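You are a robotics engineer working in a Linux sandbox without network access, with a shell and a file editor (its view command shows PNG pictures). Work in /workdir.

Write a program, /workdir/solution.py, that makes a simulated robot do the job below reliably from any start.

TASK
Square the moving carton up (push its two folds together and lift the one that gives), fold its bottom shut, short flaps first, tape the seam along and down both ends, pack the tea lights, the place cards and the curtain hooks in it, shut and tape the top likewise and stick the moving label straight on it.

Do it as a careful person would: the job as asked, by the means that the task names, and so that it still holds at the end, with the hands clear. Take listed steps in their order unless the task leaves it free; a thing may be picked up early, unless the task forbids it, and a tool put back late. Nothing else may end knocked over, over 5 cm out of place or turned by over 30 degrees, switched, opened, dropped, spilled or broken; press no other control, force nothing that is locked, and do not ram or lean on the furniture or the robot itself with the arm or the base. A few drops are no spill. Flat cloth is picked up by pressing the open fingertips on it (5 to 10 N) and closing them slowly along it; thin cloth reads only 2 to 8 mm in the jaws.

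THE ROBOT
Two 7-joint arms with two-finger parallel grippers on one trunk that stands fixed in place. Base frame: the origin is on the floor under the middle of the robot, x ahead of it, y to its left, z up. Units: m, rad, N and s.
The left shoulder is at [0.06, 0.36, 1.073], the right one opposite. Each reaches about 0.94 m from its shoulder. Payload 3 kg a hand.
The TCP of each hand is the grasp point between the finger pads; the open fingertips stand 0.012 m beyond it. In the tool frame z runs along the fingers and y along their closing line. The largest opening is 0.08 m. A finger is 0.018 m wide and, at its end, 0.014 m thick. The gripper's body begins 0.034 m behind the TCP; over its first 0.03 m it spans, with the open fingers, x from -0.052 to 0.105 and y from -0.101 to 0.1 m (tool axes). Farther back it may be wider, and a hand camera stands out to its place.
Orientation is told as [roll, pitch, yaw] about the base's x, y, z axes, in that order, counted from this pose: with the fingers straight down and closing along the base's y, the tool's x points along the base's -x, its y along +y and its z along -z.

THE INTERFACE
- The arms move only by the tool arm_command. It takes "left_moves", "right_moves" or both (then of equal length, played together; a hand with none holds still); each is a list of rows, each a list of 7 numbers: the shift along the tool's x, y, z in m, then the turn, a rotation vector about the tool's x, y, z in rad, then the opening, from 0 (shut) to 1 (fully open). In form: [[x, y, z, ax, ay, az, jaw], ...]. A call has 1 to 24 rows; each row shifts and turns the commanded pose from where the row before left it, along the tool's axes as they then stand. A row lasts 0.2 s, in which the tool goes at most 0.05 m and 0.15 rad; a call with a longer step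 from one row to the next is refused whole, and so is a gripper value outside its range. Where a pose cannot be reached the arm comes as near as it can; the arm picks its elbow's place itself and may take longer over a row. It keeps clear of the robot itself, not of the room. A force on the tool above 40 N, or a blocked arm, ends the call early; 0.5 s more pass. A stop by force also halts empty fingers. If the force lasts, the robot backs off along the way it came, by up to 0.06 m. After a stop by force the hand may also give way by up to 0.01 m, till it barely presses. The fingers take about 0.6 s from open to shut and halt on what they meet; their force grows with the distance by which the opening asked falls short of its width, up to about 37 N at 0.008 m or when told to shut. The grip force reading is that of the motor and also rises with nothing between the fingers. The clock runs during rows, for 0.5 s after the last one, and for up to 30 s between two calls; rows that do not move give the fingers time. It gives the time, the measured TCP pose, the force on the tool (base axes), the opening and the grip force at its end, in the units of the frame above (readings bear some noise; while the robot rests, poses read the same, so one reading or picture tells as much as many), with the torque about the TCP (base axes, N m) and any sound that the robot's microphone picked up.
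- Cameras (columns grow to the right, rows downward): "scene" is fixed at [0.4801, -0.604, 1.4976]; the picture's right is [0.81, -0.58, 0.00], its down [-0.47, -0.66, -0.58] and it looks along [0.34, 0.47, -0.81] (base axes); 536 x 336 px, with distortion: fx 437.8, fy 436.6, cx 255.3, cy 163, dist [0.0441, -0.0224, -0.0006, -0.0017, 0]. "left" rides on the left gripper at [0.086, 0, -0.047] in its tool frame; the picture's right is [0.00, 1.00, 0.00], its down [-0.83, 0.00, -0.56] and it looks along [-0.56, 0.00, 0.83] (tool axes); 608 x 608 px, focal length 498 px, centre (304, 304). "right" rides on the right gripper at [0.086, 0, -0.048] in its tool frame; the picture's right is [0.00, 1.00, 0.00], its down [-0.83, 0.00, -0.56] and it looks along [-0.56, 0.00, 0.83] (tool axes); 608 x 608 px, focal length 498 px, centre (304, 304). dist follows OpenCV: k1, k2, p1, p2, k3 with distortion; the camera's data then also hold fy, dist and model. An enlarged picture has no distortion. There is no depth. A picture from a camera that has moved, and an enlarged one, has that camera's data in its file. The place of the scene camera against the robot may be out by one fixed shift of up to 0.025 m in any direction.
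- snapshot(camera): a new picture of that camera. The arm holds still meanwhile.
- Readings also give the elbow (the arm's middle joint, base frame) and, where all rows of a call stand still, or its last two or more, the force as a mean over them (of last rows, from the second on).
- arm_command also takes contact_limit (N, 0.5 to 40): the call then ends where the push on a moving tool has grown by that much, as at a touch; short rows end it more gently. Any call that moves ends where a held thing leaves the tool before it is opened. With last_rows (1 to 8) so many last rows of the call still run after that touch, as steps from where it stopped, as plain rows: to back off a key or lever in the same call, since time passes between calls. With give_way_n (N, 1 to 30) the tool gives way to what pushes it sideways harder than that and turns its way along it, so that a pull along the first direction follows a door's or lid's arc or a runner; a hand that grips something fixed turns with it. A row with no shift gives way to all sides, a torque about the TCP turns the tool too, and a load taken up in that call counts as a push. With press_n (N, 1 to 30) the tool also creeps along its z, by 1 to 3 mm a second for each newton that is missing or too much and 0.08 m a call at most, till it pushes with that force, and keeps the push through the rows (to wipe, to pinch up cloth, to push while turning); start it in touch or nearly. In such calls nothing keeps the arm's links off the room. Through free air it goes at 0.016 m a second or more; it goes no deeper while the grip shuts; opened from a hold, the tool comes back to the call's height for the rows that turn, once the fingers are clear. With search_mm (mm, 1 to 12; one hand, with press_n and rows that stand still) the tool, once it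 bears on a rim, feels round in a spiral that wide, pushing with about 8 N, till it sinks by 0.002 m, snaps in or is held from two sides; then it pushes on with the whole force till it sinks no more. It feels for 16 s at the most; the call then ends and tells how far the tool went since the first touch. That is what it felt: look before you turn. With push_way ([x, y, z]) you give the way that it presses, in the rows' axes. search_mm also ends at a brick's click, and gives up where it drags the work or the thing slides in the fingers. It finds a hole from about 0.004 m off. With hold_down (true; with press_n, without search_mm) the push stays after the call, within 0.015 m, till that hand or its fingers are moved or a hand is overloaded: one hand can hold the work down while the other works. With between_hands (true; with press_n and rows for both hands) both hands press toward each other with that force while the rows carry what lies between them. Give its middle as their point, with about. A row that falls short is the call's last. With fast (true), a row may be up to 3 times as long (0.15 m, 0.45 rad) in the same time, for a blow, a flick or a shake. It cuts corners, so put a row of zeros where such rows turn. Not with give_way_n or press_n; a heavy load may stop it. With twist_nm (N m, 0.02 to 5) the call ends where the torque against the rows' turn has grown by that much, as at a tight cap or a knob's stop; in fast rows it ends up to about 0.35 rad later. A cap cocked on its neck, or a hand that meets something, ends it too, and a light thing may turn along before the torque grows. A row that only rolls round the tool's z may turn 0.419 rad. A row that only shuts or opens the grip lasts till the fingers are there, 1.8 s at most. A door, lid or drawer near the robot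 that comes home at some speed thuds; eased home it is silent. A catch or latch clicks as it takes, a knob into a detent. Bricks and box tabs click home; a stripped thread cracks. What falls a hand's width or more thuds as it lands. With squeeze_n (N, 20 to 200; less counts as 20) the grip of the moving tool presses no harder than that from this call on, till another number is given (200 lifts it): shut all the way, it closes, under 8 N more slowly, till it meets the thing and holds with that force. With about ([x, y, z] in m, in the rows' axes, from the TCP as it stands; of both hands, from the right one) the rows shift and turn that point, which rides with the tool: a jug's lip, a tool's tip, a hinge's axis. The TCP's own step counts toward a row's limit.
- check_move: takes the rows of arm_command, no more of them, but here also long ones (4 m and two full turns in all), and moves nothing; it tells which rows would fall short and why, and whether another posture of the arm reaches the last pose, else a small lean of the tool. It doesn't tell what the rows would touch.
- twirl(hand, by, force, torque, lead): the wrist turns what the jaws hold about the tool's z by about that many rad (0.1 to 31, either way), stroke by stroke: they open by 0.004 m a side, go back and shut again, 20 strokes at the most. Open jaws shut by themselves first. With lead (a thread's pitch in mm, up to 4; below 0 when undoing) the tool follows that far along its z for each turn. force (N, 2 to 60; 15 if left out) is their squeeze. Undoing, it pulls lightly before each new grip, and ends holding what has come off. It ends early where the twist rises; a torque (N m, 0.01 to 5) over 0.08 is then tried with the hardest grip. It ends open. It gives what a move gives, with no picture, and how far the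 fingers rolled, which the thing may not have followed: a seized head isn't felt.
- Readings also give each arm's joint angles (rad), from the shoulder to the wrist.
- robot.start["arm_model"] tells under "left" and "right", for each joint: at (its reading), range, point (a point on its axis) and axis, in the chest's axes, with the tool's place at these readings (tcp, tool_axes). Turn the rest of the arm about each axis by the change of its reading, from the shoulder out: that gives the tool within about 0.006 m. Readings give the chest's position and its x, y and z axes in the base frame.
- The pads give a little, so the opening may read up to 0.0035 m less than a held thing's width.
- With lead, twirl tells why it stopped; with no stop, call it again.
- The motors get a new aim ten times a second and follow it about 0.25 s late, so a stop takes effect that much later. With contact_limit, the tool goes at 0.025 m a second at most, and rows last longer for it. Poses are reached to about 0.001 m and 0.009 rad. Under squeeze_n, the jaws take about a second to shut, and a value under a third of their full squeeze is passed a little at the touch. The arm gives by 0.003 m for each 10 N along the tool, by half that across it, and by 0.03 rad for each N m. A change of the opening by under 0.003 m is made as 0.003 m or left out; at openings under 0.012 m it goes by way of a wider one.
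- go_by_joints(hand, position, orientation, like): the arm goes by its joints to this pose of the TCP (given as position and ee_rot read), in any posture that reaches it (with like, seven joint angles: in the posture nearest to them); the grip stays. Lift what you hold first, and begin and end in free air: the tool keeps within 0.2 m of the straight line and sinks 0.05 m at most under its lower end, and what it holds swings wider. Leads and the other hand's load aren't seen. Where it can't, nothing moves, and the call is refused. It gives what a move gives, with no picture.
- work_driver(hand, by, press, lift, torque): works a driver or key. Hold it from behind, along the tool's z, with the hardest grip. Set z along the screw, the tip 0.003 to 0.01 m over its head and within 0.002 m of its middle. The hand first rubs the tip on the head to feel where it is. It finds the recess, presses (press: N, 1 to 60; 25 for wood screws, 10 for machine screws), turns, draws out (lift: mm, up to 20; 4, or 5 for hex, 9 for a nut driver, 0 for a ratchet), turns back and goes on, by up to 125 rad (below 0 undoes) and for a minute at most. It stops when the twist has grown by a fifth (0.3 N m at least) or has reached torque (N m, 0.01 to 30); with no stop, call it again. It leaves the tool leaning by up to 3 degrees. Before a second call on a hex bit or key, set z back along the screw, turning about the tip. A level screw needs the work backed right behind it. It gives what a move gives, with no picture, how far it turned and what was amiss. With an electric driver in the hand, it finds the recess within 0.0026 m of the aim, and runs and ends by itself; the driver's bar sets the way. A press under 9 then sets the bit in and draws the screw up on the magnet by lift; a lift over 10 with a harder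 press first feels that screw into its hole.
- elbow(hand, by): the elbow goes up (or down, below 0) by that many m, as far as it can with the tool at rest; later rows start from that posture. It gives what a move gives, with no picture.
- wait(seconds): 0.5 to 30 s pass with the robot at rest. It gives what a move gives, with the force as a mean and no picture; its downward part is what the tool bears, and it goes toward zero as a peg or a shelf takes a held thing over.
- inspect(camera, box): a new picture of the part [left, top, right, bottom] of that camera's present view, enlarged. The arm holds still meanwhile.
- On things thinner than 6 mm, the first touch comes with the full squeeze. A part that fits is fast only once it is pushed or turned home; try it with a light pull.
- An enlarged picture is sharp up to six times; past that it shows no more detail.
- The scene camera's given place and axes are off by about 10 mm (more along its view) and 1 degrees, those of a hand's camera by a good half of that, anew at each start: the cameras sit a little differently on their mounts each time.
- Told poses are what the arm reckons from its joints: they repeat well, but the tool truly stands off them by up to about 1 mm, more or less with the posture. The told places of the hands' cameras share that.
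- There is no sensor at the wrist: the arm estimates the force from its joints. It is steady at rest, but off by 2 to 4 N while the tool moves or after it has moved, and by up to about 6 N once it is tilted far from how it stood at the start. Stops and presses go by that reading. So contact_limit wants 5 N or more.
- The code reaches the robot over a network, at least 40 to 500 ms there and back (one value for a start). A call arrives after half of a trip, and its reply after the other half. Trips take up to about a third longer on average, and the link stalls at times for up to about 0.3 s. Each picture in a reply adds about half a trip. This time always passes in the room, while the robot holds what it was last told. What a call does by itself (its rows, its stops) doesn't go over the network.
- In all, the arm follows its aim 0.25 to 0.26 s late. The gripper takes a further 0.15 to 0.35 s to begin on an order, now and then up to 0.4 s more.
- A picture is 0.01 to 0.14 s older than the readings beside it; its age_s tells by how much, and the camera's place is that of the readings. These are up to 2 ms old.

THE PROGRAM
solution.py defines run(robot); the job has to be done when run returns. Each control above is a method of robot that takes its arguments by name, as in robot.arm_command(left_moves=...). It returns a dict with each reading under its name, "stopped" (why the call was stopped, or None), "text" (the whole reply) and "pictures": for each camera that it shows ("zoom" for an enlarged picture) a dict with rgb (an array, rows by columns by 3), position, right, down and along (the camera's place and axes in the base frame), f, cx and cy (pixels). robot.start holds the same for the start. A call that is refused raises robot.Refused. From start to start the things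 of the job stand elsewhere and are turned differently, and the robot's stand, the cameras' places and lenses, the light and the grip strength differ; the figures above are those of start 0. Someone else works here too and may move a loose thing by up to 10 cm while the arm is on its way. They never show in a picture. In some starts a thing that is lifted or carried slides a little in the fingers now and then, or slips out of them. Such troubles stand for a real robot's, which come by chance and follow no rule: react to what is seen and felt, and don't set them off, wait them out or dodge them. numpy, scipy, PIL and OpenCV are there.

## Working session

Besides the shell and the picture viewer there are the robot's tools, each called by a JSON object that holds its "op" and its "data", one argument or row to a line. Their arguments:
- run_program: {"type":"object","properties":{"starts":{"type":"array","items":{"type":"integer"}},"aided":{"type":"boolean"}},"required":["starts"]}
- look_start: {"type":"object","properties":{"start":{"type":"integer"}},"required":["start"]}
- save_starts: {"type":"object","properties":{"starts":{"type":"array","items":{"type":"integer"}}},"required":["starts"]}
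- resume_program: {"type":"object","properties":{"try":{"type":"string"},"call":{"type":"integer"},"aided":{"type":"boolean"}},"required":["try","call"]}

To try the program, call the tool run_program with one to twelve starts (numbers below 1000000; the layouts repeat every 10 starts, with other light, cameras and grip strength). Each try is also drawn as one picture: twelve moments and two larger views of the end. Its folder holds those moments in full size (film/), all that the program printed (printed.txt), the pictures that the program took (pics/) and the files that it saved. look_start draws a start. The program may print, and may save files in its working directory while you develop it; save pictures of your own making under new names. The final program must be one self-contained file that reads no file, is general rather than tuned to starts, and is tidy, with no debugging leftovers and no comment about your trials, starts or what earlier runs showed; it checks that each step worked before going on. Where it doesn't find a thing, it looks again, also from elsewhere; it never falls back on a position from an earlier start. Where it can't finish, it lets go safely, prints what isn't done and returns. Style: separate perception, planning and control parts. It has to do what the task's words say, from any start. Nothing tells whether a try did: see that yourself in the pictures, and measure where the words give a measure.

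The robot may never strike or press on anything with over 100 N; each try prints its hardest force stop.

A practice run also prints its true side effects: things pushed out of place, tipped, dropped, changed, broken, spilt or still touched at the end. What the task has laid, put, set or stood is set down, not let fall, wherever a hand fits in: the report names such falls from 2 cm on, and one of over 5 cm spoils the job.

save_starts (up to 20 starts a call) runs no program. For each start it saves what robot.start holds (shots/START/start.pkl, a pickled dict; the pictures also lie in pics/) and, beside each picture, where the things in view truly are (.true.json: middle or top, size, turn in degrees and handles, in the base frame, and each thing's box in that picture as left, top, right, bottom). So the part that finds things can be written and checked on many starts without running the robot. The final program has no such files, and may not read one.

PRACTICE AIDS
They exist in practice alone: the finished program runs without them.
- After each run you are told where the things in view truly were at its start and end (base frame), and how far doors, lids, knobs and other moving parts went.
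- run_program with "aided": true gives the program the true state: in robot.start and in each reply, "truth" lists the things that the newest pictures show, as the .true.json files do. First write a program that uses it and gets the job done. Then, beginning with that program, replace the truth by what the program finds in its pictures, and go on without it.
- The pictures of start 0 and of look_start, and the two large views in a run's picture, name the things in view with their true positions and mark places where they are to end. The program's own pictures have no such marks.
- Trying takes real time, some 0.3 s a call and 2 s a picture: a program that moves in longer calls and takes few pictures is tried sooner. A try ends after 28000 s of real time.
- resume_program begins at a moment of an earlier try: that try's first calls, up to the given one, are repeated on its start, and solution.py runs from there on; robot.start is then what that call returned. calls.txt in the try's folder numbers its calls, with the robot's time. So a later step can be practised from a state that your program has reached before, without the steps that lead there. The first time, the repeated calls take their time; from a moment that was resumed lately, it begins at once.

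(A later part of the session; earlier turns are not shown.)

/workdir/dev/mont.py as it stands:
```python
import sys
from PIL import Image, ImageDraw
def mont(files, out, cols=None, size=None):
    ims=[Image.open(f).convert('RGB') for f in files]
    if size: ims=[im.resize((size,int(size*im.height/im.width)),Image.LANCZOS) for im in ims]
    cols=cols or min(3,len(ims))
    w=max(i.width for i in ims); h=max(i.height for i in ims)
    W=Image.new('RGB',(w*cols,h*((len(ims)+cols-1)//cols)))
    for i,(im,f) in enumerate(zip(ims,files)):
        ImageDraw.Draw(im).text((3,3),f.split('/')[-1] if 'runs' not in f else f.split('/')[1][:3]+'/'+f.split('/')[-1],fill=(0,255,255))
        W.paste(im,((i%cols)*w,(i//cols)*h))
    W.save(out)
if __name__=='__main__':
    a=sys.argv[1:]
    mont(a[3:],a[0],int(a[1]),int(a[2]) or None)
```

```bash
cd /workdir; cat dev/src/4_job.py
```

```text
# ---------------------------------------------------------------------------
# The job
# ---------------------------------------------------------------------------

# Viewpoints (target, azimuth, pitch, distance) that cover the table between them.
SURVEY = [{'left': ((0.76, 0.10, 0.76), 0, 58, 0.52), 'right': ((0.76, -0.42, 0.76), -35, 55, 0.48)},
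          {'left': ((0.76, 0.12, 0.76), 40, 55, 0.45), 'right': ((0.78, -0.34, 0.76), 0, 56, 0.55)},
          {'left': ((0.70, 0.13, 0.76), 0, 60, 0.29), 'right': ((0.80, -0.50, 0.76), 0, 60, 0.29)},
          {'left': ((0.74, 0.02, 0.76), -50, 70, 0.46), 'right': ((0.74, -0.25, 0.76), 50, 70, 0.48)},
          {'left': ((0.86, -0.05, 0.80), -20, 45, 0.52), 'right': ((0.86, -0.28, 0.80), 20, 45, 0.52)},
          {'left': ((0.78, -0.05, 0.76), -55, 44, 0.55), 'right': ((0.78, -0.25, 0.76), 55, 44, 0.55)}]
GUN_SEARCH = [((0.70, -0.62, 0.76), 0, 65, 0.56), ((0.72, -0.42, 0.76), 30, 65, 0.56),
              ((0.84, -0.32, 0.76), 70, 58, 0.56)]
LOOKOUTS = (55, 47), (35, 55), (70, 55)  # azimuth and pitch
ASIDE = shift(0.45, 0.5, 1.15) @ down(-X)
SAFE_HEIGHT = TABLE + 0.32
SPLAYED = {LEFT: -28, RIGHT: -28}
SHUT = dict.fromkeys(FLAPS, 90)
SETTING_TIME = 20  # s: a fold that is held springs back less
ATTEMPTS = 6


def ensure(condition, complaint):
    if not condition:
        raise Trouble(complaint)


class Job:
    """The steps of the job. Each checks its outcome and can be begun again after a mishap."""

    def __init__(self, robot):
        self.arms = Arms(robot)
        self.mount = {hand: np.eye(4) for hand in HANDS}
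        self.scene = self.flat = self.carton = None
        self.work = self.standing_spot = self.gun_home = self.gun_aside = None
        self.gun_grip, self.weakness = GUN_GRIP, 0.0
        self.taken = {}  # for each hand that holds a thing, the pose at which it can put it back
        self.packed = {}  # the packs in the carton and their sizes as they lie
        self.has_label = False
        self.failures = 0

    def steps(self):
        def closing(side):
            return [(f'fold the far short {side} flap', partial(self.crease, FAR)),
                    (f'fold the near short {side} flap', partial(self.crease, NEAR)),
                    (f'catch the short {side} flaps under a long one', self.tuck_short_flaps),
                    (f'fold the long {side} flaps', self.fold_long_flaps),
                    (f'tape the {side}', self.tape)]

        return [('look round', self.survey),
                ('make room for the carton', self.make_room),
                ('square the carton up', self.square_up),
                ('bring the carton to the working place', partial(self.keep_at_work, 0.012)),
                *closing('bottom'),
                ('lay the tape gun aside', lambda: self.lay_gun(self.gun_aside)),
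                ('turn the carton over', self.turn_over),
                ('spread the long flaps', self.splay),
                *((f'pack the {name}', partial(self.pack, name)) for name in PACK_SIZES),
                *closing('top'),
                ('put the tape gun back', lambda: self.lay_gun(self.gun_home)),
                ('stick the label on', self.label)]

    def do(self):
        steps = self.steps()
        for index, (name, step) in enumerate(steps):
            if not self.persist(name, step):
                self.give_up()
                print('Not done:', '; '.join(name for name, _ in steps[index:]))
                return
        print('The carton is packed, taped and labelled.')

    def persist(self, name, step):
        """Do a step, going back to a safe start after each mishap; tell whether it worked."""
        self.failures = 0
        while self.failures < ATTEMPTS:
            try:
                if self.failures:
                    self.recover()
                    if self.carton:
                        self.see_carton()
                step()
                return True
            except Trouble as trouble:
                print(f'Could not {name}: {trouble}')
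                self.failures += 1
                self.has_label &= not isinstance(trouble, Slipped)
        return False

    def recover(self):
        """Bring both hands clear of everything and put back what they still hold, except for the label."""
        arms = self.arms
        with suppress(Trouble):
            if 'right' in self.taken and not points_down(arms.aim['right']):
                self.lift_gun()  # while the left hand may still be holding the carton
        for hand in HANDS:
            with suppress(Trouble):
                if norm(arms.force(hand)) > 15:
                    arms.move(**{hand: frame(0.01 * unit(arms.force(hand))) @ arms.aim[hand]}, speed=0.005, slack=None)
            with suppress(Trouble):
                if hand not in self.taken:
                    arms.grip(hand, np.clip((arms.gap(hand) + 0.016) / OPENING, arms.jaw[hand], 1))
                    arms.move(**{hand: arms.aim[hand] @ shift(z=-0.025)}, speed=0.01, slack=0.05)
        for hand in HANDS:
            with suppress(Trouble):
                lift = max(SAFE_HEIGHT - arms.aim[hand][2, 3], 0)
                arms.move(**{hand: raised(arms.aim[hand], lift)}, speed=0.02, slack=0.05)
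        for hand, pose in list(self.taken.items()):
            with suppress(Trouble):
                if arms.gap(hand) > 0.005:
                    if hand == 'right' and not points_down(arms.aim[hand]):
                        self.withdraw_gun()
                    self.set_down(hand, pose)
                elif not self.has_label:
                    del self.taken[hand]

    def give_up(self):
        self.recover()
        for hand, pose in list(self.taken.items()):
            with suppress(Trouble):
                self.set_down(hand, pose)

    # -- looking

    def look(self, *hands, scale=1.0):
        state = {hand: (self.arms.pose(hand), self.arms.gap(hand)) for hand in HANDS}
        return [View(self.arms.picture(hand), hand, state, self.mount[hand], scale) for hand in hands or HANDS]

    def seek(self, finder, target, hands=HANDS):
        """Look for a thing from one lookout after another, till the finder finds it."""
        complaint = 'no lookout is within reach'
        for lookout in LOOKOUTS:
            try:
                with suppress(OutOfReach):
                    for hand in hands[::-1]:
                        self.arms.swing(hand, vantage(hand, target, *lookout))
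                    return finder(self.look(*hands))
            except NotSeen as miss:
                complaint = str(miss)
        raise NotSeen(complaint)

    def at_work(self, finder, hands=HANDS):
        return self.seek(finder, place(self.work) + 0.14 * Z, hands)

    def see_carton(self, flaps=None):
        """Find the carton again, some of its flaps being expected at new angles."""
        self.carton = self.at_work(partial(find_carton, guess=self.carton.folded(flaps or {})))
        return self.carton

    def carton_boxes(self):
        return self.carton.boxes() if self.carton else []

    def glance(self, held_flaps):
        """Find the carton's place again with the left camera, while the right hand is at work."""
        found = self.at_work(partial(find_carton, guess=self.carton.folded(held_flaps)), ['left'])
        self.carton = replace(found, upper=self.carton.upper)

    def survey(self):
        views = []
        for spots in SURVEY:
            self.arms.together([{hand: viewpoint(target, azimuth - 5 * SIDE[hand] * self.failures, pitch, distance)
                                 for hand, (target, azimuth, pitch, distance) in spots.items()}], hold=1)
            views += self.look()
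        self.mount, self.scene, self.flat = find_all(views)
        self.work = plan_work_place(self.scene)
        self.standing_spot = plan_standing_spot(self.work, self.scene)

    # -- taking and setting down

    def take(self, hand, name, least, most):
        """Shut the fingers on a thing whose thickness lies between two bounds."""
        ensure(least <= self.arms.grip(hand, 0.0) <= most, f'the fingers missed the {name}')
        self.taken[hand] = self.arms.aim[hand]

    def let_go(self, hand, room=0.02):
        del self.taken[hand]
        self.arms.grip(hand, min((self.arms.gap(hand) + room) / OPENING, 1))

    def set_down(self, hand, pose):
        arms = self.arms
        height = np.clip(arms.aim[hand][2, 3] - pose[2, 3], 0.02, 0.26)
        above = raised(pose, height)
        way = turning_way(hand, arms.aim[hand], above) if points_down(arms.aim[hand]) else [above]
        arms.move(**{hand: [*way, raised(pose, min(height, 0.03))]}, speed=0.025, turn_speed=6)
        arms.move(**{hand: raised(pose, -0.002)}, speed=0.005, hold=1, contact_limit=10)
        self.let_go(hand)
        arms.move(**{hand: raised(pose, 0.2)}, slack=0.02)

    def drag(self, press, change, jaw, force):
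        """Press the right hand's fingertips on a thing and slide it over the table."""
        arms = self.arms
        arms.swing('right', raised(press, 0.15))
        arms.move(right=raised(press, 0.02), jaws={'right': jaw})
        arms.move(right=press, speed=0.005, hold=6, press_n=force)
        arms.move(right=change @ arms.aim['right'], speed=0.008, turn_speed=2.5, press_n=force)
        arms.move(right=raised(arms.aim['right'], 0.15), speed=0.02)

    # -- squaring up

    def see_flat(self):
        self.flat = self.seek(lambda views: find(views, 'flat carton', self.flat, 0.12, 20), place(self.flat))

    def make_room(self):
        """Slide the gun aside and the flat carton to where both hands get at its folds."""
        self.see_flat()
        goal = plan_flat_place(self.flat, self.scene)
        self.gun_aside = plan_gun_place(self.scene, [self.flat, goal], self.standing_spot, self.work)
        if apart(self.gun_aside, self.scene.gun)[0] > 0.005:
            self.lay_gun(self.gun_aside, 0.004)
            self.see_flat()
        for _ in range(3):
            if min(flat_margins(self.flat, self.scene)) > -0.007:
                return
            self.drag(self.flat @ shift(z=0.014) @ down(-X), goal @ inv(self.flat), 1.0, 8)
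            self.flat = goal
            self.see_flat()
        ensure(min(flat_margins(self.flat, self.scene)) > -0.012, 'the hands would not get at the folds')

    def pinch_flat(self):
        """Push the two folds together and lift the one that gives."""
        arms, flat, wide = self.arms, self.flat, FLAT_WIDTH + 0.011
        for hand, pose in flat_grip(flat, wide + 0.01, height=0.14).items():
            arms.swing(hand, pose)
        arms.together([flat_grip(flat, wide, height=0.016)], speed=0.03, jaws={'left': 0.6, 'right': 0.0}, hold=3)
        arms.trim(HANDS)
        found = find(self.look(scale=0.5), 'flat carton', flat, 0.01, 3, least=0.28 / (1 + self.failures))
        ensure(abs(apply(inv(flat), place(found))[1]) < 0.007, 'it has been moved')
        arms.lower(**flat_grip(flat, wide))
        arms.together([flat_grip(flat, SQUEEZED)], speed=0.003)
        arms.require_squeeze(7)
        arms.together([flat_grip(flat, PINCHED, lift=0.085)], speed=0.003)

    def open_and_stand(self):
        """Open the pinched carton past square, lift it, roll it onto its flaps and set it down."""
        arms, flat, spot = self.arms, self.flat, self.standing_spot
        path = [rocking_grip(flat, *station) for station in OPENING_STATIONS]
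        for part in (path[:5], path[5:8], path[8:]):
            arms.together(part, speed=0.008, turn_speed=3, hold=1)
        arms.require_squeeze(5)
        firm = diagonal(OVERFOLD) - FIRM
        middle = flat @ shift(y=np.mean([apply(inv(flat), place(pose))[1] for pose in path[-1].values()]))
        arms.together([level_grip(middle, 0.2, firm, 0)], speed=0.008, turn_speed=3)
        arms.together([level_grip(spot, ROLLING_HEIGHT, firm, 0)], speed=0.015, turn_speed=4)
        arms.together([level_grip(spot, ROLLING_HEIGHT, firm, roll) for roll in span(10, 90, 10)], turn_speed=5)
        arms.together([level_grip(spot, STANDING + 0.003, firm)], speed=0.012, hold=2)
        self.carton = Carton(spot @ shift(z=STANDING) @ rz(51), corner=100)
        arms.together([level_grip(spot, STANDING + 0.001, RELEASED)], speed=0.008, hold=2)
        arms.together([level_grip(spot, STANDING + 0.06, RELEASED + 0.01),
                       level_grip(spot, STANDING + 0.2, RELEASED + 0.03, 60)], slack=0.05)

    def square_up(self):
        if self.carton is None:
            if self.failures:
                self.make_room()
            self.pinch_flat()
            self.open_and_stand()
        ensure(abs(self.see_carton().corner - 90) < 20, 'it does not stay square')

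    # -- keeping the carton in place

    def stands_at_work(self, slack):
        distance, angle = apart(self.carton.ground, self.work)
        return distance < slack and angle < 300 * slack

    def slide_by_flap(self):
        arms, ground = self.arms, self.carton.ground
        grip = self.carton.flap_box(RIGHT).pose @ shift(z=0.015) @ down(-X)
        arms.move(right=[grip @ shift(z=-0.09), grip], jaws={'right': 0.5})
        arms.grip('right', 0.0)
        arms.move(right=[between(ground, self.work, share) @ inv(ground) @ grip for share in span(0, 1, 0.15)],
                  speed=0.015, turn_speed=4.5, hold=2)
        self.carton = replace(self.carton, pose=self.work @ inv(ground) @ self.carton.pose)
        arms.grip('right', 0.5)
        arms.move(right=arms.aim['right'] @ shift(z=-0.1))

    def clasp(self, roll, clear):
        """Take the carton between both hands and bring it over the working place."""
        arms, ground, second = self.arms, self.carton.ground, roll > 90
        arms.together([wall_grip(ground, roll, *offsets, second) for offsets in ((0.1, 0.04), (0, 0.03), (0, 0.008))],
                      jaws=dict.fromkeys(HANDS, 0.5))
        arms.together([wall_grip(ground, roll, 0, TIGHT, second)], speed=0.005, hold=2)
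        arms.require_squeeze(7)
        arms.together([wall_grip(spot, roll, clear, TIGHT, second) for spot in (ground, self.work)], speed=0.01)
        self.carton = replace(self.carton, pose=self.work @ inv(ground) @ self.carton.pose)

    def unclasp(self, roll):
        arms, work, second = self.arms, self.work, roll > 90
        arms.together([wall_grip(work, roll, 0, TIGHT, second)], speed=0.005, hold=2)
        arms.together([wall_grip(work, roll, 0, 0.02, second)], speed=0.01)
        arms.together([wall_grip(work, roll, 0.18, 0.04, second)])

    def keep_at_work(self, slack):
        """If the carton stands off the working place, slide it there: by its right flap while that stands up."""
        for slides_left in (3, 2, 1, 0):
            if self.stands_at_work(slack):
                return
            ensure(slides_left, 'the carton does not stay at the working place')
            if self.carton.upper[RIGHT] < 20:
                self.slide_by_flap()
            else:
                roll = 180 if any(self.carton.lower) else 0
< truncated lines 301-436 >
...edge(self.scene.gun):
                self.tip_gun_over()
            if upside_down(self.scene.gun):
                self.turn_gun_over()
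            self.take_gun_somehow([grip for grip in GUN_GRIPS if can_take_gun(goal, grip)])
            if self.carton:
                self.arms.move(right=raised(self.taken['right'], 0.25), speed=0.025, slack=0.02)
        self.scene.gun = goal
        self.set_down('right', goal @ self.gun_grip)
        ensure(lies_within(0.02), 'it does not lie in its place')

    def gun(self, x, height, slant, twist=0.0, creep=0.0):
        """The right hand's pose for a station of the gun."""
        return gun_at(self.carton.face, x, height, slant) @ shift(y=-creep) @ self.gun_grip @ rz(twist)

    def check_gun_grip(self):
        """Look from the left at how the gun sits in the right hand, and allow for it."""
        arms = self.arms
        arms.grip('left', 1.0)
        arms.swing('left', viewpoint(apply(self.carton.face, (0.08, 0, 0.11)), -42, 29, 0.42))
        self.gun_grip = inv(find_held_gun(self.look('left'), arms.pose('right'), GUN_GRIP)) @ arms.pose('right')
        self.taken['right'] = self.scene.gun @ self.gun_grip
        distance, angle = apart(self.gun_grip, GUN_GRIP)
        ensure(distance < 0.015 and angle < 10, 'the gun has slid too far in the fingers')

    def lift_gun(self):
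        """Raise the gun till its roller is well over the carton, even if it hangs askew in the jaws."""
        hand = self.arms.aim['right']
        height = place(inv(self.carton.face) @ hand @ inv(self.gun_grip))[2]
        self.arms.move(right=raised(hand, max(0.09 - height, 0)), speed=0.015, slack=0.02)

    def withdraw_gun(self):
        """Bring the gun out to the right and well over the table, the arm in its usual posture."""
        arms = self.arms
        arms.move(right=shift(y=-0.2) @ self.gun(0.08, 0.09, 40), speed=0.03, slack=0.02)
        arms.swing('right', raised(arms.aim['right'], 0.02))

    # -- taping

    def draw_gun(self, stations):
        """Roll the gun through some stations and tell what was heard."""
        path = [self.gun(*station) for station in stations]
        self.arms.move(right=path, speed=0.004, turn_speed=3, hold=1, slack=None)
        return self.arms.listen()

    def start_tape(self):
        """While the left hand holds the long flaps shut, roll the tape up the far end and onto the seam."""
        arms, face = self.arms, self.carton.face
        first = min(*self.carton.upper[LEFT:], 42)
        arms.move(left=[shift(y=0.08) @ long_flap_hold(face, first, 0.07)[0], long_flap_hold(face, first, 0.05),
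                        long_flap_hold(face, first, 0.012)])
        shutting = [long_flap_hold(face, angle) for angle in span(first, 90, 8)]
        arms.move(left=[*shutting, long_flap_hold(face, 90, -0.008)], speed=0.005, hold=2)
        arms.move(right=[self.gun(*station) for station in TAPE_APPROACH], speed=0.02)
        arms.listen()
        touch = self.draw_gun(TAPE_TOUCH)
        # With the roller held by the wall, the hand takes out a droop, lest the gun's tail catch on the camera.
        self.gun_grip = between(self.gun_grip, frame(place(self.gun_grip), GUN_GRIP[:3, :3]), self.weakness)
        start, wall, edge = map(self.draw_gun, far_strokes(self.weakness))
        ensure(pry(arms.gap('right')) < 23, 'the roller is caught behind the edge')
        arms.move(left=[long_flap_hold(face, 90, 0.05), shift(y=0.1) @ long_flap_hold(face, 90, 0.12)[0]], speed=0.03)
        return all('rip' in heard for heard in (touch + start, wall, edge)) and 'snap' not in edge

    def finish_tape(self):
        """While the left hand holds the carton, roll the tape along the seam and down the near end, and part it."""
        arms, face = self.arms, self.carton.face
        arms.move(left=[shift(y=0.08) @ side_hold(face, 0.1), side_hold(face, 0.02)], jaws={'left': 1.0})
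        arms.move(left=side_hold(face, -0.009), speed=0.005, hold=2)
        *seam, edge = map(self.draw_gun, seam_strokes(self.weakness))
        ensure(pry(arms.gap('right')) < 6, 'the gun hangs askew in the jaws')
        wall = self.draw_gun(near_stroke(self.weakness))
        arms.move(right=[self.gun(*station) for station in TAPE_PARTING], speed=0.012, hold=2)
        ensure('snap' in wall + arms.listen(), 'the tape did not part')
        arms.move(left=[side_hold(face, 0.03), shift(y=0.08) @ side_hold(face, 0.1)])
        return all('rip' in heard for heard in (*seam, wall)) and not any('snap' in heard for heard in (*seam, edge))

    def tape(self):
        """Tape is heard to rip off the roll wherever it sticks, and to snap where the strip ends."""
        arms = self.arms
        self.see_gun()
        gun = self.scene.gun
        handy = apart(gun, self.gun_aside)[1] < 45 and can_take_gun(gun, GUN_GRIP, self.carton.boxes())
        if not (handy and self.stands_at_work(0.025)):
            self.lay_gun(self.gun_aside)
            self.keep_at_work(0.02)
            self.see_gun()
        self.take_gun(GUN_GRIP)
        arms.move(right=raised(arms.aim['right'], 0.18), speed=0.025)
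        arms.move(right=[shift(y=-0.15) @ self.gun(0.08, 0.12, 40), self.gun(END + 0.012, 0.08, 75),
                         self.gun(END + 0.012, 0.08, UPRIGHT)], speed=0.03, turn_speed=6, hold=1)
        self.check_gun_grip()
        self.glance({})
        started = self.start_tape()
        with suppress(NotSeen):
            self.glance(SHUT)
        finished = self.finish_tape()
        self.carton = self.carton.folded(SHUT)
        self.withdraw_gun()
        ensure(started and finished, 'the strip did not stick all the way')
        self.glance({})
        self.at_work(lambda views: find(views, 'tape', self.carton.top, 0.012, 2), ['left'])

    # -- turning over

    def roll_twice(self):
        """Two quarter turns between both hands; the carton rests on its end in between."""
        arms, work = self.arms, self.work
        self.clasp(0, 0.012)
        first_turn = [wall_grip(work, roll, 0.012, TIGHT) for roll in span(10, 90, 10)]
        arms.together([*first_turn, wall_grip(work, 90, 0, TIGHT)], speed=0.01, turn_speed=6, hold=2)
        arms.together([wall_grip(work, 90, 0, 0.012)], speed=0.01)
        arms.together([wall_grip(work, 90, 0, 0.012, True)])
        arms.together([wall_grip(work, 90, 0, TIGHT, True)], speed=0.005, hold=2)
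        arms.require_squeeze(7)
        second_turn = [wall_grip(work, roll, 0.012, TIGHT, True) for roll in span(90, 180, 10)]
        arms.together(second_turn, speed=0.01, turn_speed=6)
        self.carton = Carton(work @ shift(z=CLOSED), self.carton.corner, lower=self.carton.upper)
        self.unclasp(180)

    def turn_over(self):
        if not any(self.see_carton().lower):
            self.roll_twice()
            self.see_carton()

    # -- packing

    def splay(self):
        """Bend the long flaps outward, so that the hand fits into the carton."""
        self.bring_near('tea lights')
        arms, face = self.arms, self.see_carton().face
        arms.together([splay_grip(face, *spot) for spot in ((0.1, 0.16), (0.055, 0.11), (0.055, 0.06))],
                      jaws=dict.fromkeys(HANDS, 0.0))
        outward = (0.08, 0.06), (0.10, 0.056), (0.115, 0.048), (0.128, 0.036)
        arms.together([splay_grip(face, *spot) for spot in outward], speed=0.01, hold=2)
        arms.together([splay_grip(face, 0.10, 0.06), splay_grip(face, 0.10, 0.16)], speed=0.02)
        ensure(max(self.see_carton(SPLAYED).upper[LEFT:]) < -15, 'they spring back')

    def see_packs(self, wanted):
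        """Find the wanted pack again, and the others as far as they show."""
        packs, board, others = self.scene.packs, self.scene.board, [feeder_box(self.scene.label), *self.carton.boxes()]

        def near_their_places(views):
            for name in packs.keys() - {wanted}:
                with suppress(NotSeen):
                    packs[name] = find_pack(views, name, packs[name], 0.12, 90, others)
            return require_footing(find_pack(views, wanted, packs[wanted], 0.12, 90, others), board)

        middle = apply(board.pose, (-0.09, 0, 0))
        try:
            packs[wanted] = self.seek(near_their_places, middle, ['left'])
        except NotSeen:
            middle = (middle + place(self.work)) / 2
            packs[wanted] = self.seek(lambda views: find_stray_pack(views, wanted, middle, board, others), middle)

    def pick(self, name, hand, pose):
        """Take a pack, after a look from close above, and make sure that it sits in the grip as planned."""
        arms, seen = self.arms, self.scene.packs[name]
        if hand == 'right':
            arms.swing('left', ASIDE)
        else:
            arms.swing('right', vantage('right', place(self.work) + 0.14 * Z, *LOOKOUTS[0]))
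        arms.swing(hand, raised(pose, 0.22))
        arms.move(**{hand: raised(pose, 0.085)}, jaws={hand: 1.0}, hold=1)
        pack = self.scene.packs[name] = find_pack(self.look(hand, scale=0.4), name, seen, 0.06, 45, ())
        ensure(apart(pack.pose, seen.pose)[0] < 0.012, f'the {name} have been moved')
        pose, width = pack.pose @ inv(seen.pose) @ pose, pack.size[1]
        arms.move(**{hand: (raised(pose, 0.04), (width + 0.02) / OPENING)}, speed=0.015)
        arms.lower(**{hand: pose})
        self.take(hand, name, width - 0.004, width + 0.003 + 0.02 * abs(pose[2, 1]))
        held = find_gripped_pack(self.look(hand, scale=0.25), name, pack)
        ensure(abs(apply(inv(pack.pose), place(held))[0]) < 0.012, f'the {name} are off the middle of the grip')

    def bring_near(self, name):
        """See to it that the right hand can take a pack from beside the spread flaps, and tell that grasp."""
        for relays_left in (2, 1, 0):
            self.see_packs(name)
            others, flaps = self.scene.obstacles(without=name), self.carton.folded(SPLAYED).boxes()
            grasp = plan_grasp(STOWING_GRASPS, self.scene.packs[name], others + flaps)
            if grasp:
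                return grasp
            room = 0.003 - 0.002 * self.failures
            grasp = plan_grasp(ALL_GRASPS, self.scene.packs[name], others + self.carton.boxes(), room)
            ensure(grasp and relays_left, f'the hands cannot get at the {name}')
            self.pick(name, *grasp)
            hand, pack = grasp[0], self.scene.packs[name]
            goal = plan_relay(hand, pack, self.taken[hand], self.scene.board, others[1:] + flaps)
            self.arms.move(**{hand: raised(self.taken[hand], 0.11)}, speed=0.025)
            self.set_down(hand, goal.pose @ inv(pack.pose) @ self.taken[hand])
            self.scene.packs[name] = goal

    def stow(self, name, under):
        arms, size = self.arms, self.scene.packs[name].size
        path = stow_path(self.carton, size, under)
        arms.move(right=carrying_way(self.taken['right'], path[0], self.carton), speed=0.03, turn_speed=6)
        arms.move(right=path[1:], speed=0.01, turn_speed=4.5, hold=1)
        self.let_go('right', 0.009)
        arms.move(right=[path[-1] @ shift(z=-0.018), *path[-3::-1]], speed=0.015, turn_speed=6)

    def lies_inside(self, name, under):
        """Whether the pack shows in the carton, at its near end or on the pile in its middle."""
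        size = self.scene.packs[name].size
        spot = shift(-0.065 if under is None else 0, 0, PLY / 2 - SHORT_HINGE + (under or 0) + size[2] / 2)
        guess = Box(self.carton.pose @ spot @ rz(90), size)
        try:
            self.at_work(partial(find_stowed_pack, name=name, guess=guess, carton=self.carton))
        except NotSeen:
            return False
        return True

    def pack(self, name):
        """The first pack goes to the near end; the others are piled up in the middle, where the hand fits."""
        under = sum(size[2] - 0.002 for size in list(self.packed.values())[1:]) if self.packed else None
        if not (self.failures and self.lies_inside(name, under)):
            self.pick(name, *self.bring_near(name))
            self.stow(name, under)
            self.see_carton()
            ensure(self.lies_inside(name, under), 'they do not show in the carton')
        self.packed[name] = self.scene.packs.pop(name).size

    # -- labelling

    def peel_label(self):
        arms = self.arms
        lookout = viewpoint(place(self.scene.label), -20 - 10 * self.failures, 46, 0.3)
        arms.move(left=lookout, jaws={'left': 1.0}, hold=1)
        self.scene.label = find(self.look('left', scale=0.7), 'label', self.scene.label, 0.1, 25)
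        end = self.scene.label @ shift(-LABEL_SIZE[0] / 2)
        arms.move(left=[label_grip(end, -0.025, 0.1), label_grip(end, -0.025, 0)], jaws={'left': 0.35})
        arms.move(left=label_grip(end, 0.011, 0), speed=0.01)
        arms.move(left=(label_grip(end, 0.011, 0.006), 0.0), speed=0.002)
        self.take('left', 'label', 0.0001, 0.012)
        self.has_label = True
        arms.move(left=label_grip(end, 0.068, 0.115, 48), speed=0.005)
        arms.move(left=label_grip(end, 0.0, 0.2), speed=0.025)

    def lay_label(self, surface):
        """Lay the label's free end down, pin it with the right hand and let the other end go."""
        arms = self.arms
        arms.move(left=[label_grip(surface, 0.006, 0.14), label_grip(surface, 0.006, 0.095)], speed=0.025, hold=2)
        arms.swing('right', label_dab(surface @ shift(y=-0.2), 0.05, 0.1))
        arms.move(left=[label_grip(surface, *spot) for spot in LABEL_LAYING], speed=0.005, hold=2)
        arms.move(right=[label_dab(surface, 0.05, 0.05), label_dab(surface, 0.03, 0.01)],
                  jaws={'right': 0.4}, speed=0.03)
        arms.move(right=label_dab(surface, 0.03, -0.004), speed=0.004, hold=2)
        del self.taken['left']
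        self.has_label = False
        arms.move(left=[(label_grip(surface, -0.037, 0.026), 0.1), (label_grip(surface, -0.036, 0.03), 0.2)],
                  speed=0.005, hold=3)
        arms.move(left=label_grip(surface, -0.065, 0.03), speed=0.003)
        arms.move(left=[shift(y=0.15) @ label_grip(surface, -0.065, 0.04),
                        shift(y=0.22) @ label_grip(surface, -0.065, 0.14)], speed=0.03)
        arms.swing('left', ASIDE)

    def press_label(self, surface):
        arms = self.arms
        for x in (0.045, 0.015, -0.015, -0.045):
            arms.move(right=[raised(arms.aim['right'], 0.012), label_dab(surface, x, 0.008)], speed=0.015)
            arms.move(right=label_dab(surface, x, -0.004), speed=0.004, hold=1)
        arms.move(right=raised(arms.aim['right'], 0.15))

    def label(self):
        surface = self.see_carton().top @ LABEL_PLACE
        if not self.has_label:
            self.peel_label()
        self.lay_label(surface)
        self.press_label(surface)
        stuck = self.at_work(lambda views: find(views, 'label', surface, 0.04, 20))
        if apart(stuck, surface)[1] > 5:
            print('The label is not quite straight.')


def run(robot):
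    Job(robot).do()
```

```bash
cd /workdir; tail -45 runs/124_start146/calls.txt | cut -c1-220; ls runs/124_start146/pics | grep png | tail -50 | tr '\n' ' '
```

```text
343 783.3 s arm_command
344 784.9 s go_by_joints
345 787.9 s go_by_joints
346 788.1 s snapshot
347 788.4 s snapshot
348 790.8 s snapshot
349 791.1 s snapshot
350 793.3 s go_by_joints
351 794.9 s go_by_joints
352 795.1 s snapshot
353 795.3 s snapshot
354 798.1 s go_by_joints
355 800.0 s go_by_joints
356 800.2 s snapshot
357 800.4 s snapshot
358 803.9 s go_by_joints
359 804.0 s snapshot
360 807.0 s arm_command
361 808.2 s arm_command
362 809.7 s arm_command
363 810.9 s arm_command
364 811.8 s arm_command
365 812.6 s arm_command
366 814.4 s go_by_joints
367 816.7 s go_by_joints
368 816.9 s snapshot
369 817.1 s snapshot
370 819.7 s snapshot
371 820.0 s snapshot
372 822.2 s go_by_joints
373 823.9 s go_by_joints
374 824.1 s snapshot
375 824.3 s snapshot
376 827.1 s go_by_joints
377 829.0 s go_by_joints
378 829.1 s snapshot
379 829.4 s snapshot
380 832.9 s go_by_joints
381 833.0 s snapshot
382 835.4 s arm_command
383 837.4 s arm_command
384 838.9 s arm_command
385 840.2 s arm_command
386 841.0 s arm_command
387 841.9 s arm_command
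303_right.png 304_left.png 305_right.png 307_left.png 311_left.png 323_left.png 324_right.png 325_left.png 326_right.png 329_left.png 330_right.png 333_left.png 334_right.png 337_left.png 346_left.png 347_right.png 348_left.png 349_right.png 352_left.png 353_right.png 356_left.png 357_right.png 359_left.png 369_left.png 370_right.png 371_left.png 372_right.png 375_left.png 376_right.png 379_left.png 380_right.png 382_left.png 391_left.png 392_right.png 393_left.png 395_right.png 398_left.png 399_right.png 402_left.png 403_right.png 405_left.png 414_left.png 415_right.png 416_left.png 417_right.png 420_left.png 421_right.png 424_left.png 425_right.png 428_left.png 
```

```bash
cd /workdir; sed -n 280,345p runs/124_start146/calls.txt | tr '\n' ';' | sed 's/arm_command/ac/g; s/go_by_joints/gbj/g; s/snapshot/snap/g'; ls runs/124_start146/pics | grep png | tail -75 | head -28 | tr '\n' ' '; P=runs/124_start146/pics; python3 dev/mont.py v/a.png 3 600 $P/307_left.png $P/311_left.png $P/323_left.png $P/325_left.png $P/337_left.png $P/333_left.png
```

```text
280 698.9 s snap;281 699.2 s snap;282 701.6 s snap;283 701.9 s snap;284 704.1 s gbj;285 705.9 s gbj;286 706.2 s snap;287 706.4 s snap;288 709.1 s gbj;289 711.0 s gbj;290 711.2 s snap;291 711.7 s snap;292 715.0 s gbj;293 715.1 s snap;294 718.0 s ac;295 719.3 s ac;296 720.8 s ac;297 722.0 s ac;298 722.8 s ac;299 723.7 s ac;300 725.5 s gbj;301 728.5 s gbj;302 728.7 s snap;303 728.9 s snap;304 731.3 s snap;305 731.5 s snap;306 733.7 s gbj;307 735.4 s gbj;308 735.5 s snap;309 735.8 s snap;310 738.5 s gbj;311 740.4 s gbj;312 740.6 s snap;313 740.8 s snap;314 744.1 s gbj;315 744.3 s snap;316 747.1 s ac;317 749.1 s ac;318 750.6 s ac;319 751.9 s ac;320 752.7 s ac;321 753.6 s ac;322 755.2 s gbj;323 758.2 s gbj;324 758.4 s snap;325 758.6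 s snap;326 760.9 s snap;327 761.2 s snap;328 763.3 s gbj;329 765.0 s gbj;330 765.1 s snap;331 765.4 s snap;332 768.1 s gbj;333 770.8 s gbj;334 770.9 s snap;335 771.2 s snap;336 774.5 s gbj;337 774.7 s snap;338 777.6 s ac;339 778.8 s ac;340 780.3 s ac;341 781.5 s ac;342 782.4 s ac;343 783.3 s ac;344 784.9 s gbj;345 787.9 s gbj;190_left.png 201_left.png 216_left.png 217_left.png 226_right.png 229_left.png 230_right.png 247_left.png 248_right.png 250_left.png 252_left.png 253_right.png 259_left.png 260_right.png 262_left.png 267_right.png 271_right.png 281_left.png 282_right.png 283_left.png 284_right.png 286_left.png 290_right.png 295_right.png 302_left.png 303_right.png 304_left.png 305_right.png 
```

```bash
cd /workdir; sed -n 298,440p dev/src/4_job.py
```

```text
                self.slide_by_flap()
            else:
                roll = 180 if any(self.carton.lower) else 0
                self.clasp(roll, 0.002)
                self.unclasp(roll)
            self.see_carton()

    # -- flaps

    def crease(self, flap):
        approach, arc = crease_path(self.carton, flap)
        self.arms.move(right=approach, jaws={'right': 0.0})
        self.arms.move(right=arc, speed=0.008)
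        self.arms.wait(SETTING_TIME)
        self.arms.move(right=raised(arc[-1], 0.15), speed=0.025)
        ensure(self.see_carton({flap: 59}).upper[flap] > 45, 'it stands up again')

    def tuck_short_flaps(self):
        """Hold the short flaps down and catch them under the left long flap."""
        self.keep_at_work(0.025)
        arms, face = self.arms, self.carton.face
        arms.move(right=[short_flap_hold(face, 0.15), short_flap_hold(face, 0.06)], jaws={'right': 1.0})
        arms.move(right=short_flap_hold(face), speed=0.008, hold=2)
        self.glance({NEAR: 90, FAR: 90})
        face = self.carton.face
        approach = beside_long_flap(face, 'left')
        push = [long_flap_push(face, 'left', angle) for angle in span(self.carton.upper[LEFT] - 10, 75, 5)]
        arms.move(left=approach, jaws={'left': 0.0})
        arms.move(left=push, speed=0.008)
        arms.wait(SETTING_TIME)
        arms.move(left=[long_flap_push(face, 'left', angle) for angle in (45, 20)] + approach[::-1], speed=0.02)
        arms.move(right=[fingertips(face, 0, -0.015, 0.03, -27), fingertips(face, 0, -0.025, 0.15, -27)], speed=0.02)
        ensure(self.see_carton({NEAR: 86, FAR: 86, LEFT: 38}).upper[LEFT] > 25, 'the long flap stands up again')

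    def fold_long_flaps(self):
        """Press the left long flap flat, which holds the carton, and push the right one over."""
        self.keep_at_work(0.02)
        arms, face, (left, right) = self.arms, self.carton.face, self.carton.upper[LEFT:]
        above = [raised(long_flap_press(face, left, 0.03), 0.08), long_flap_press(face, left, 0.015)]
        press = [long_flap_press(face, angle) for angle in span(left, 90, 5)]
        arms.move(left=above, jaws={'left': 0.6})
        arms.move(left=press + [long_flap_press(face, 90, -0.0025)], speed=0.006, hold=2)
        face = face @ shift(-0.02)
        approach = beside_long_flap(face, 'right')
        arms.move(right=approach, jaws={'right': 0.0})
        arms.move(right=[long_flap_push(face, 'right', angle) for angle in span(right - 10, 88, 5)], speed=0.008)
        arms.wait(SETTING_TIME)
        arms.move(right=[long_flap_push(face, 'right', angle) for angle in (60, 45, 25)] + approach[::-1], speed=0.02)
        arms.move(left=press[::-2] + above[::-1], speed=0.015)
        ensure(min(self.see_carton({LEFT: 50, RIGHT: 50}).upper[LEFT:]) > 40, 'they stand up again')

    # -- the tape gun

    def see_gun(self):
        """Look at the gun from close by, after searching the table if it is not where it was."""
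        def close_up():
            gun = self.scene.gun
            along = wrap(heading(gun @ rz(90)), 180)
            self.arms.swing('right', viewpoint(apply(gun, GUN_MIDDLE), along, 58 + 2 * self.failures, 0.36))
            return find_gun(self.look('right'), gun, 0.12, 30)[0]

        self.arms.grip('right', 0.8)
        try:
            self.scene.gun = close_up()
        except (NotSeen, OutOfReach):
            views = []
            for target, azimuth, pitch, distance in GUN_SEARCH:
                self.arms.swing('right', viewpoint(target, azimuth - 4 * self.failures, pitch, distance))
                views += self.look('right')
            self.scene.gun = find_stray_gun(views, self.carton_boxes())
            with suppress(OutOfReach):
                self.scene.gun = close_up()

    def take_gun(self, grip):
        arms, pose = self.arms, self.scene.gun @ grip
        arms.move(right=[*turning_way('right', arms.aim['right'], raised(pose, 0.22)), raised(pose, 0.05)])
        arms.lower(right=pose)
        self.take('right', 'tape gun', 0.019, 0.025)
        self.gun_grip, self.weakness = grip, weakness(arms.grip_force('right'))
        if self.gun_home is None:
            self.gun_home = self.scene.gun
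        arms.move(right=raised(pose, 0.02), speed=0.005)

    def open_spot(self):
        return shift(self.scene.table_edge + 0.22, self.work[1, 3] - 0.3, GUN_HEIGHT)

    def take_gun_somehow(self, grips):
        """Take the gun with the first of some grips that has room; if none has, drag the gun into the open first."""
        def usable():
            return [grip for grip in grips if can_take_gun(self.scene.gun, grip, self.carton_boxes())]

        if not usable():
            press, change = plan_gun_drag(self.scene.gun, self.open_spot(), self.carton_boxes())
            self.drag(press, change, 0.5, 15)
            self.scene.gun = change @ self.scene.gun
            self.see_gun()
        ensure(usable(), 'the hand cannot get at the gun')
        self.take_gun(usable()[0])

    def tip_gun_over(self):
        """Lean the gun, which stands on edge, over and let it slide off the fingers onto its side."""
        arms, way = self.arms, plan_tipping(self.scene.gun, self.carton_boxes())
        arms.swing('right', way[0] @ shift(z=-0.15))
        arms.move(right=way[0] @ shift(z=-0.04), jaws={'right': 1.0})
        arms.lower(right=way[0])
        ensure(0.04 < arms.grip('right', 0.0) < 0.06, 'the fingers missed the roll of tape')
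        arms.move(right=way, speed=0.008, turn_speed=3)
        arms.grip('right', 1.0)
        arms.move(right=way[-1] @ shift(z=-0.04), speed=0.004)
        arms.move(right=way[-1] @ shift(z=-0.15))
        self.see_gun()
        ensure(not on_edge(self.scene.gun), 'the gun still stands on edge')

    def turn_gun_over(self):
        """Lift the gun by its tail, so that it swings between the fingers, and lay it down the other way up."""
        arms = self.arms
        self.take_gun_somehow(TAIL_GRIPS)
        arms.move(right=raised(self.taken['right'], HANGING), speed=0.015)
        self.scene.gun = self.open_spot() @ rz(-45)
        swing, descent = laying_over(self.scene.gun, self.gun_grip)
        self.taken['right'] = descent[-1]
        arms.move(right=[*turning_way('right', arms.aim['right'], swing[0]), *swing], speed=0.02, turn_speed=5)
        arms.move(right=descent, speed=0.01, hold=1)
        self.let_go('right')
        arms.move(right=raised(descent[-1], 0.2))
        self.see_gun()
        ensure(not upside_down(self.scene.gun), 'the gun still lies upside down')

    def lay_gun(self, goal, slack=0.02):
        """Lay the gun down at a place, from the hand or from where it lies."""
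        def lies_within(limit):
            self.see_gun()
            distance, angle = apart(self.scene.gun @ GUN_GRIP, goal @ GUN_GRIP)
            return distance < limit and angle < 10

        if 'right' not in self.taken:
            if lies_within(slack):
                return
            if on_edge(self.scene.gun):
                self.tip_gun_over()
            if upside_down(self.scene.gun):
                self.turn_gun_over()
            self.take_gun_somehow([grip for grip in GUN_GRIPS if can_take_gun(goal, grip)])
```

```bash
cd /workdir; sed -n 236,282p runs/124_start146/calls.txt | tr '\n' ';' | sed 's/arm_command/ac/g; s/go_by_joints/gbj/g; s/snapshot/snap/g'; P=runs/124_start146/pics; python3 dev/mont.py v/a.png 3 600 $P/250_left.png $P/262_left.png $P/267_right.png $P/271_right.png $P/281_left.png $P/286_left.png
```

```text
236 610.4 s ac;237 614.5 s ac;238 618.8 s gbj;239 620.7 s gbj;240 620.9 s snap;241 621.2 s snap;242 623.3 s snap;243 623.6 s snap;244 626.3 s gbj;245 626.5 s snap;246 629.2 s gbj;247 633.7 s gbj;248 635.2 s ac;249 635.3 s snap;250 637.5 s ac;251 639.8 s ac;252 641.6 s ac;253 641.8 s snap;254 647.2 s ac;255 652.4 s ac;256 654.1 s ac;257 657.8 s ac;258 661.3 s gbj;259 663.8 s gbj;260 664.0 s snap;261 664.2 s snap;262 666.7 s snap;263 666.9 s snap;264 670.5 s gbj;265 670.6 s snap;266 676.0 s gbj;267 677.5 s ac;268 677.6 s snap;269 679.2 s ac;270 681.5 s ac;271 683.9 s ac;272 685.8 s ac;273 687.0 s ac;274 688.7 s ac;275 689.9 s ac;276 693.2 s ac;277 694.1 s ac;278 695.0 s gbj;279 698.7 s gbj;280 698.9 s snap;281 699.2 s snap;282 701.6 s snap;
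```

View /workdir/v/a.png

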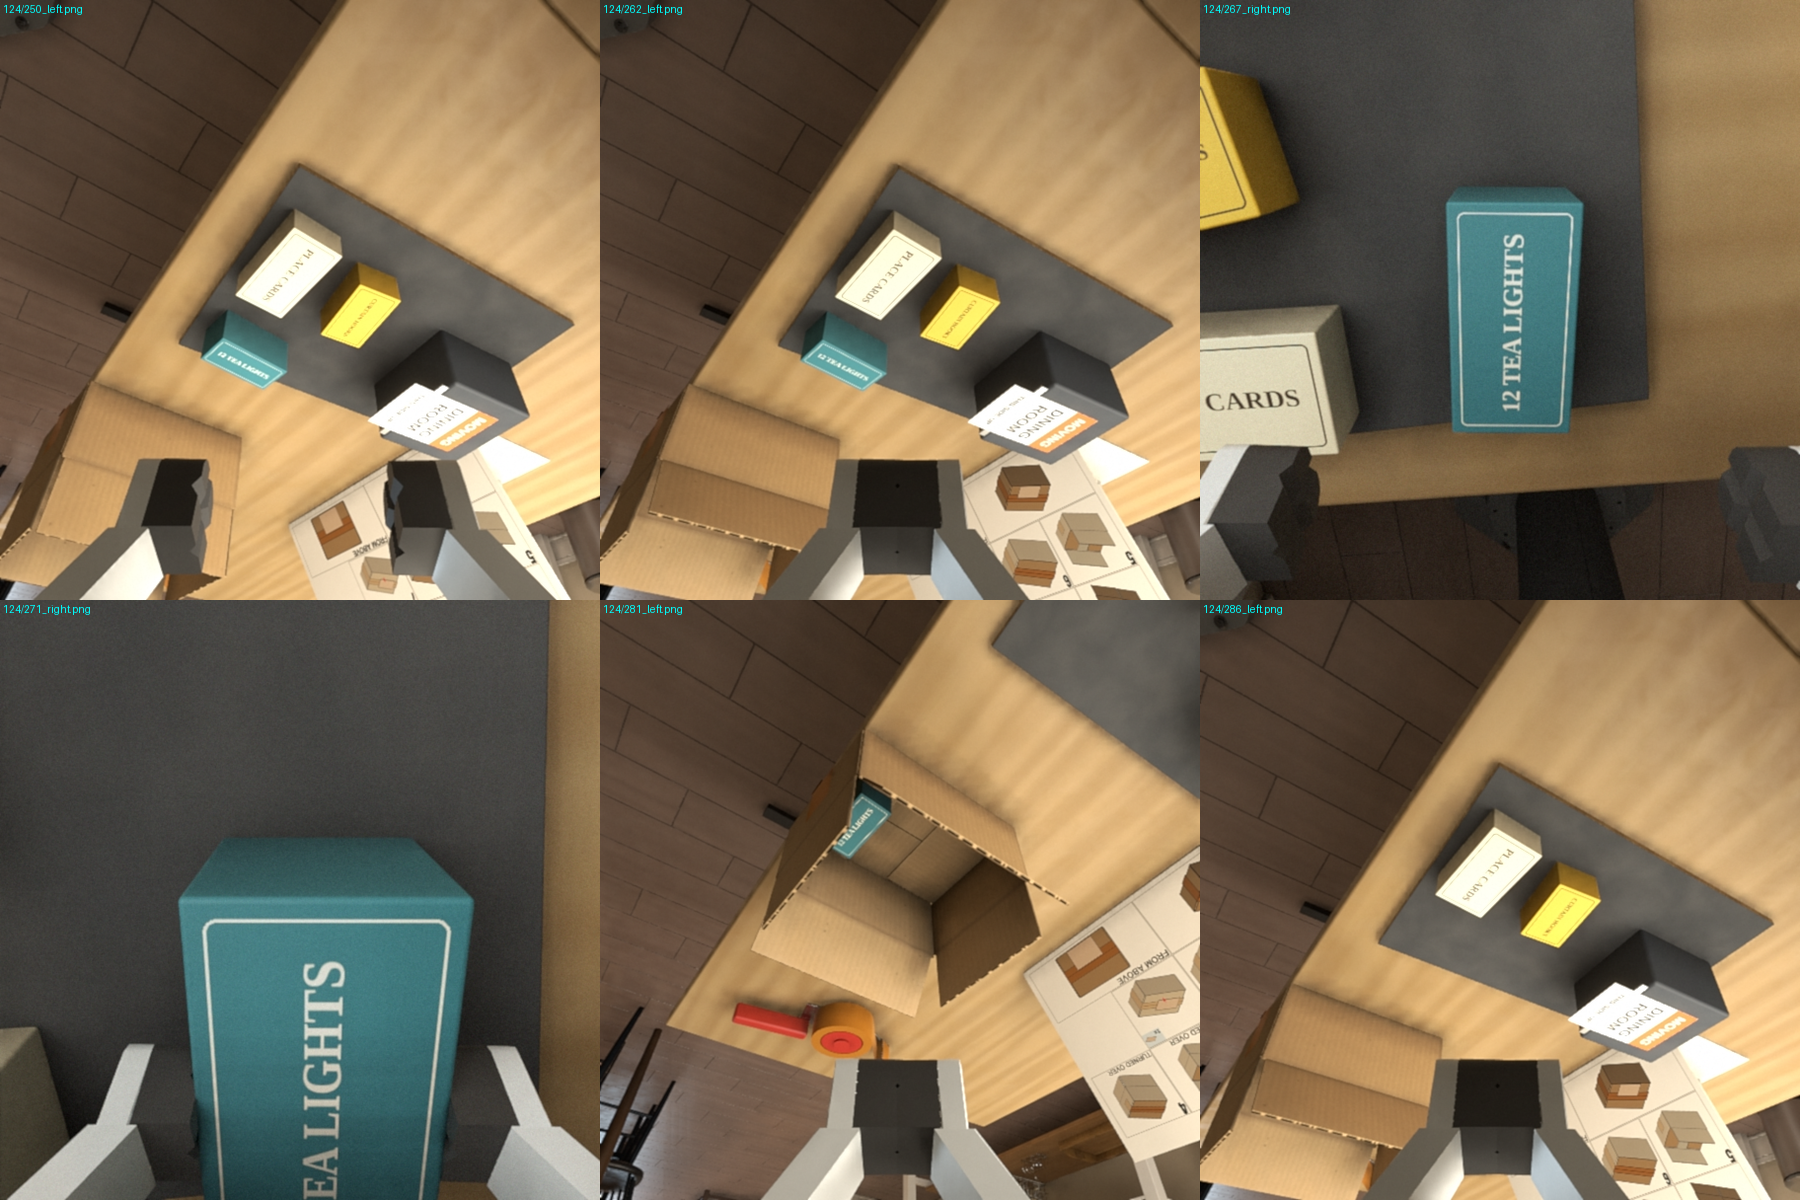

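```bash
cd /workdir; P=runs/124_start146/pics; python3 dev/mont.py v/a.png 3 600 $P/307_left.png $P/311_left.png $P/323_left.png $P/325_left.png $P/337_left.png $P/333_left.png; sed -n 1,12p runs/124_start146/calls.txt; wc -l runs/124_start146/calls.txt
```

```text
1 1.8 s arm_command
2 1.9 s snapshot
3 2.2 s snapshot
4 4.3 s arm_command
5 4.5 s snapshot
6 4.8 s snapshot
7 7.5 s arm_command
8 7.6 s snapshot
9 7.8 s snapshot
10 10.2 s arm_command
11 10.4 s snapshot
12 10.6 s snapshot
387 runs/124_start146/calls.txt
```

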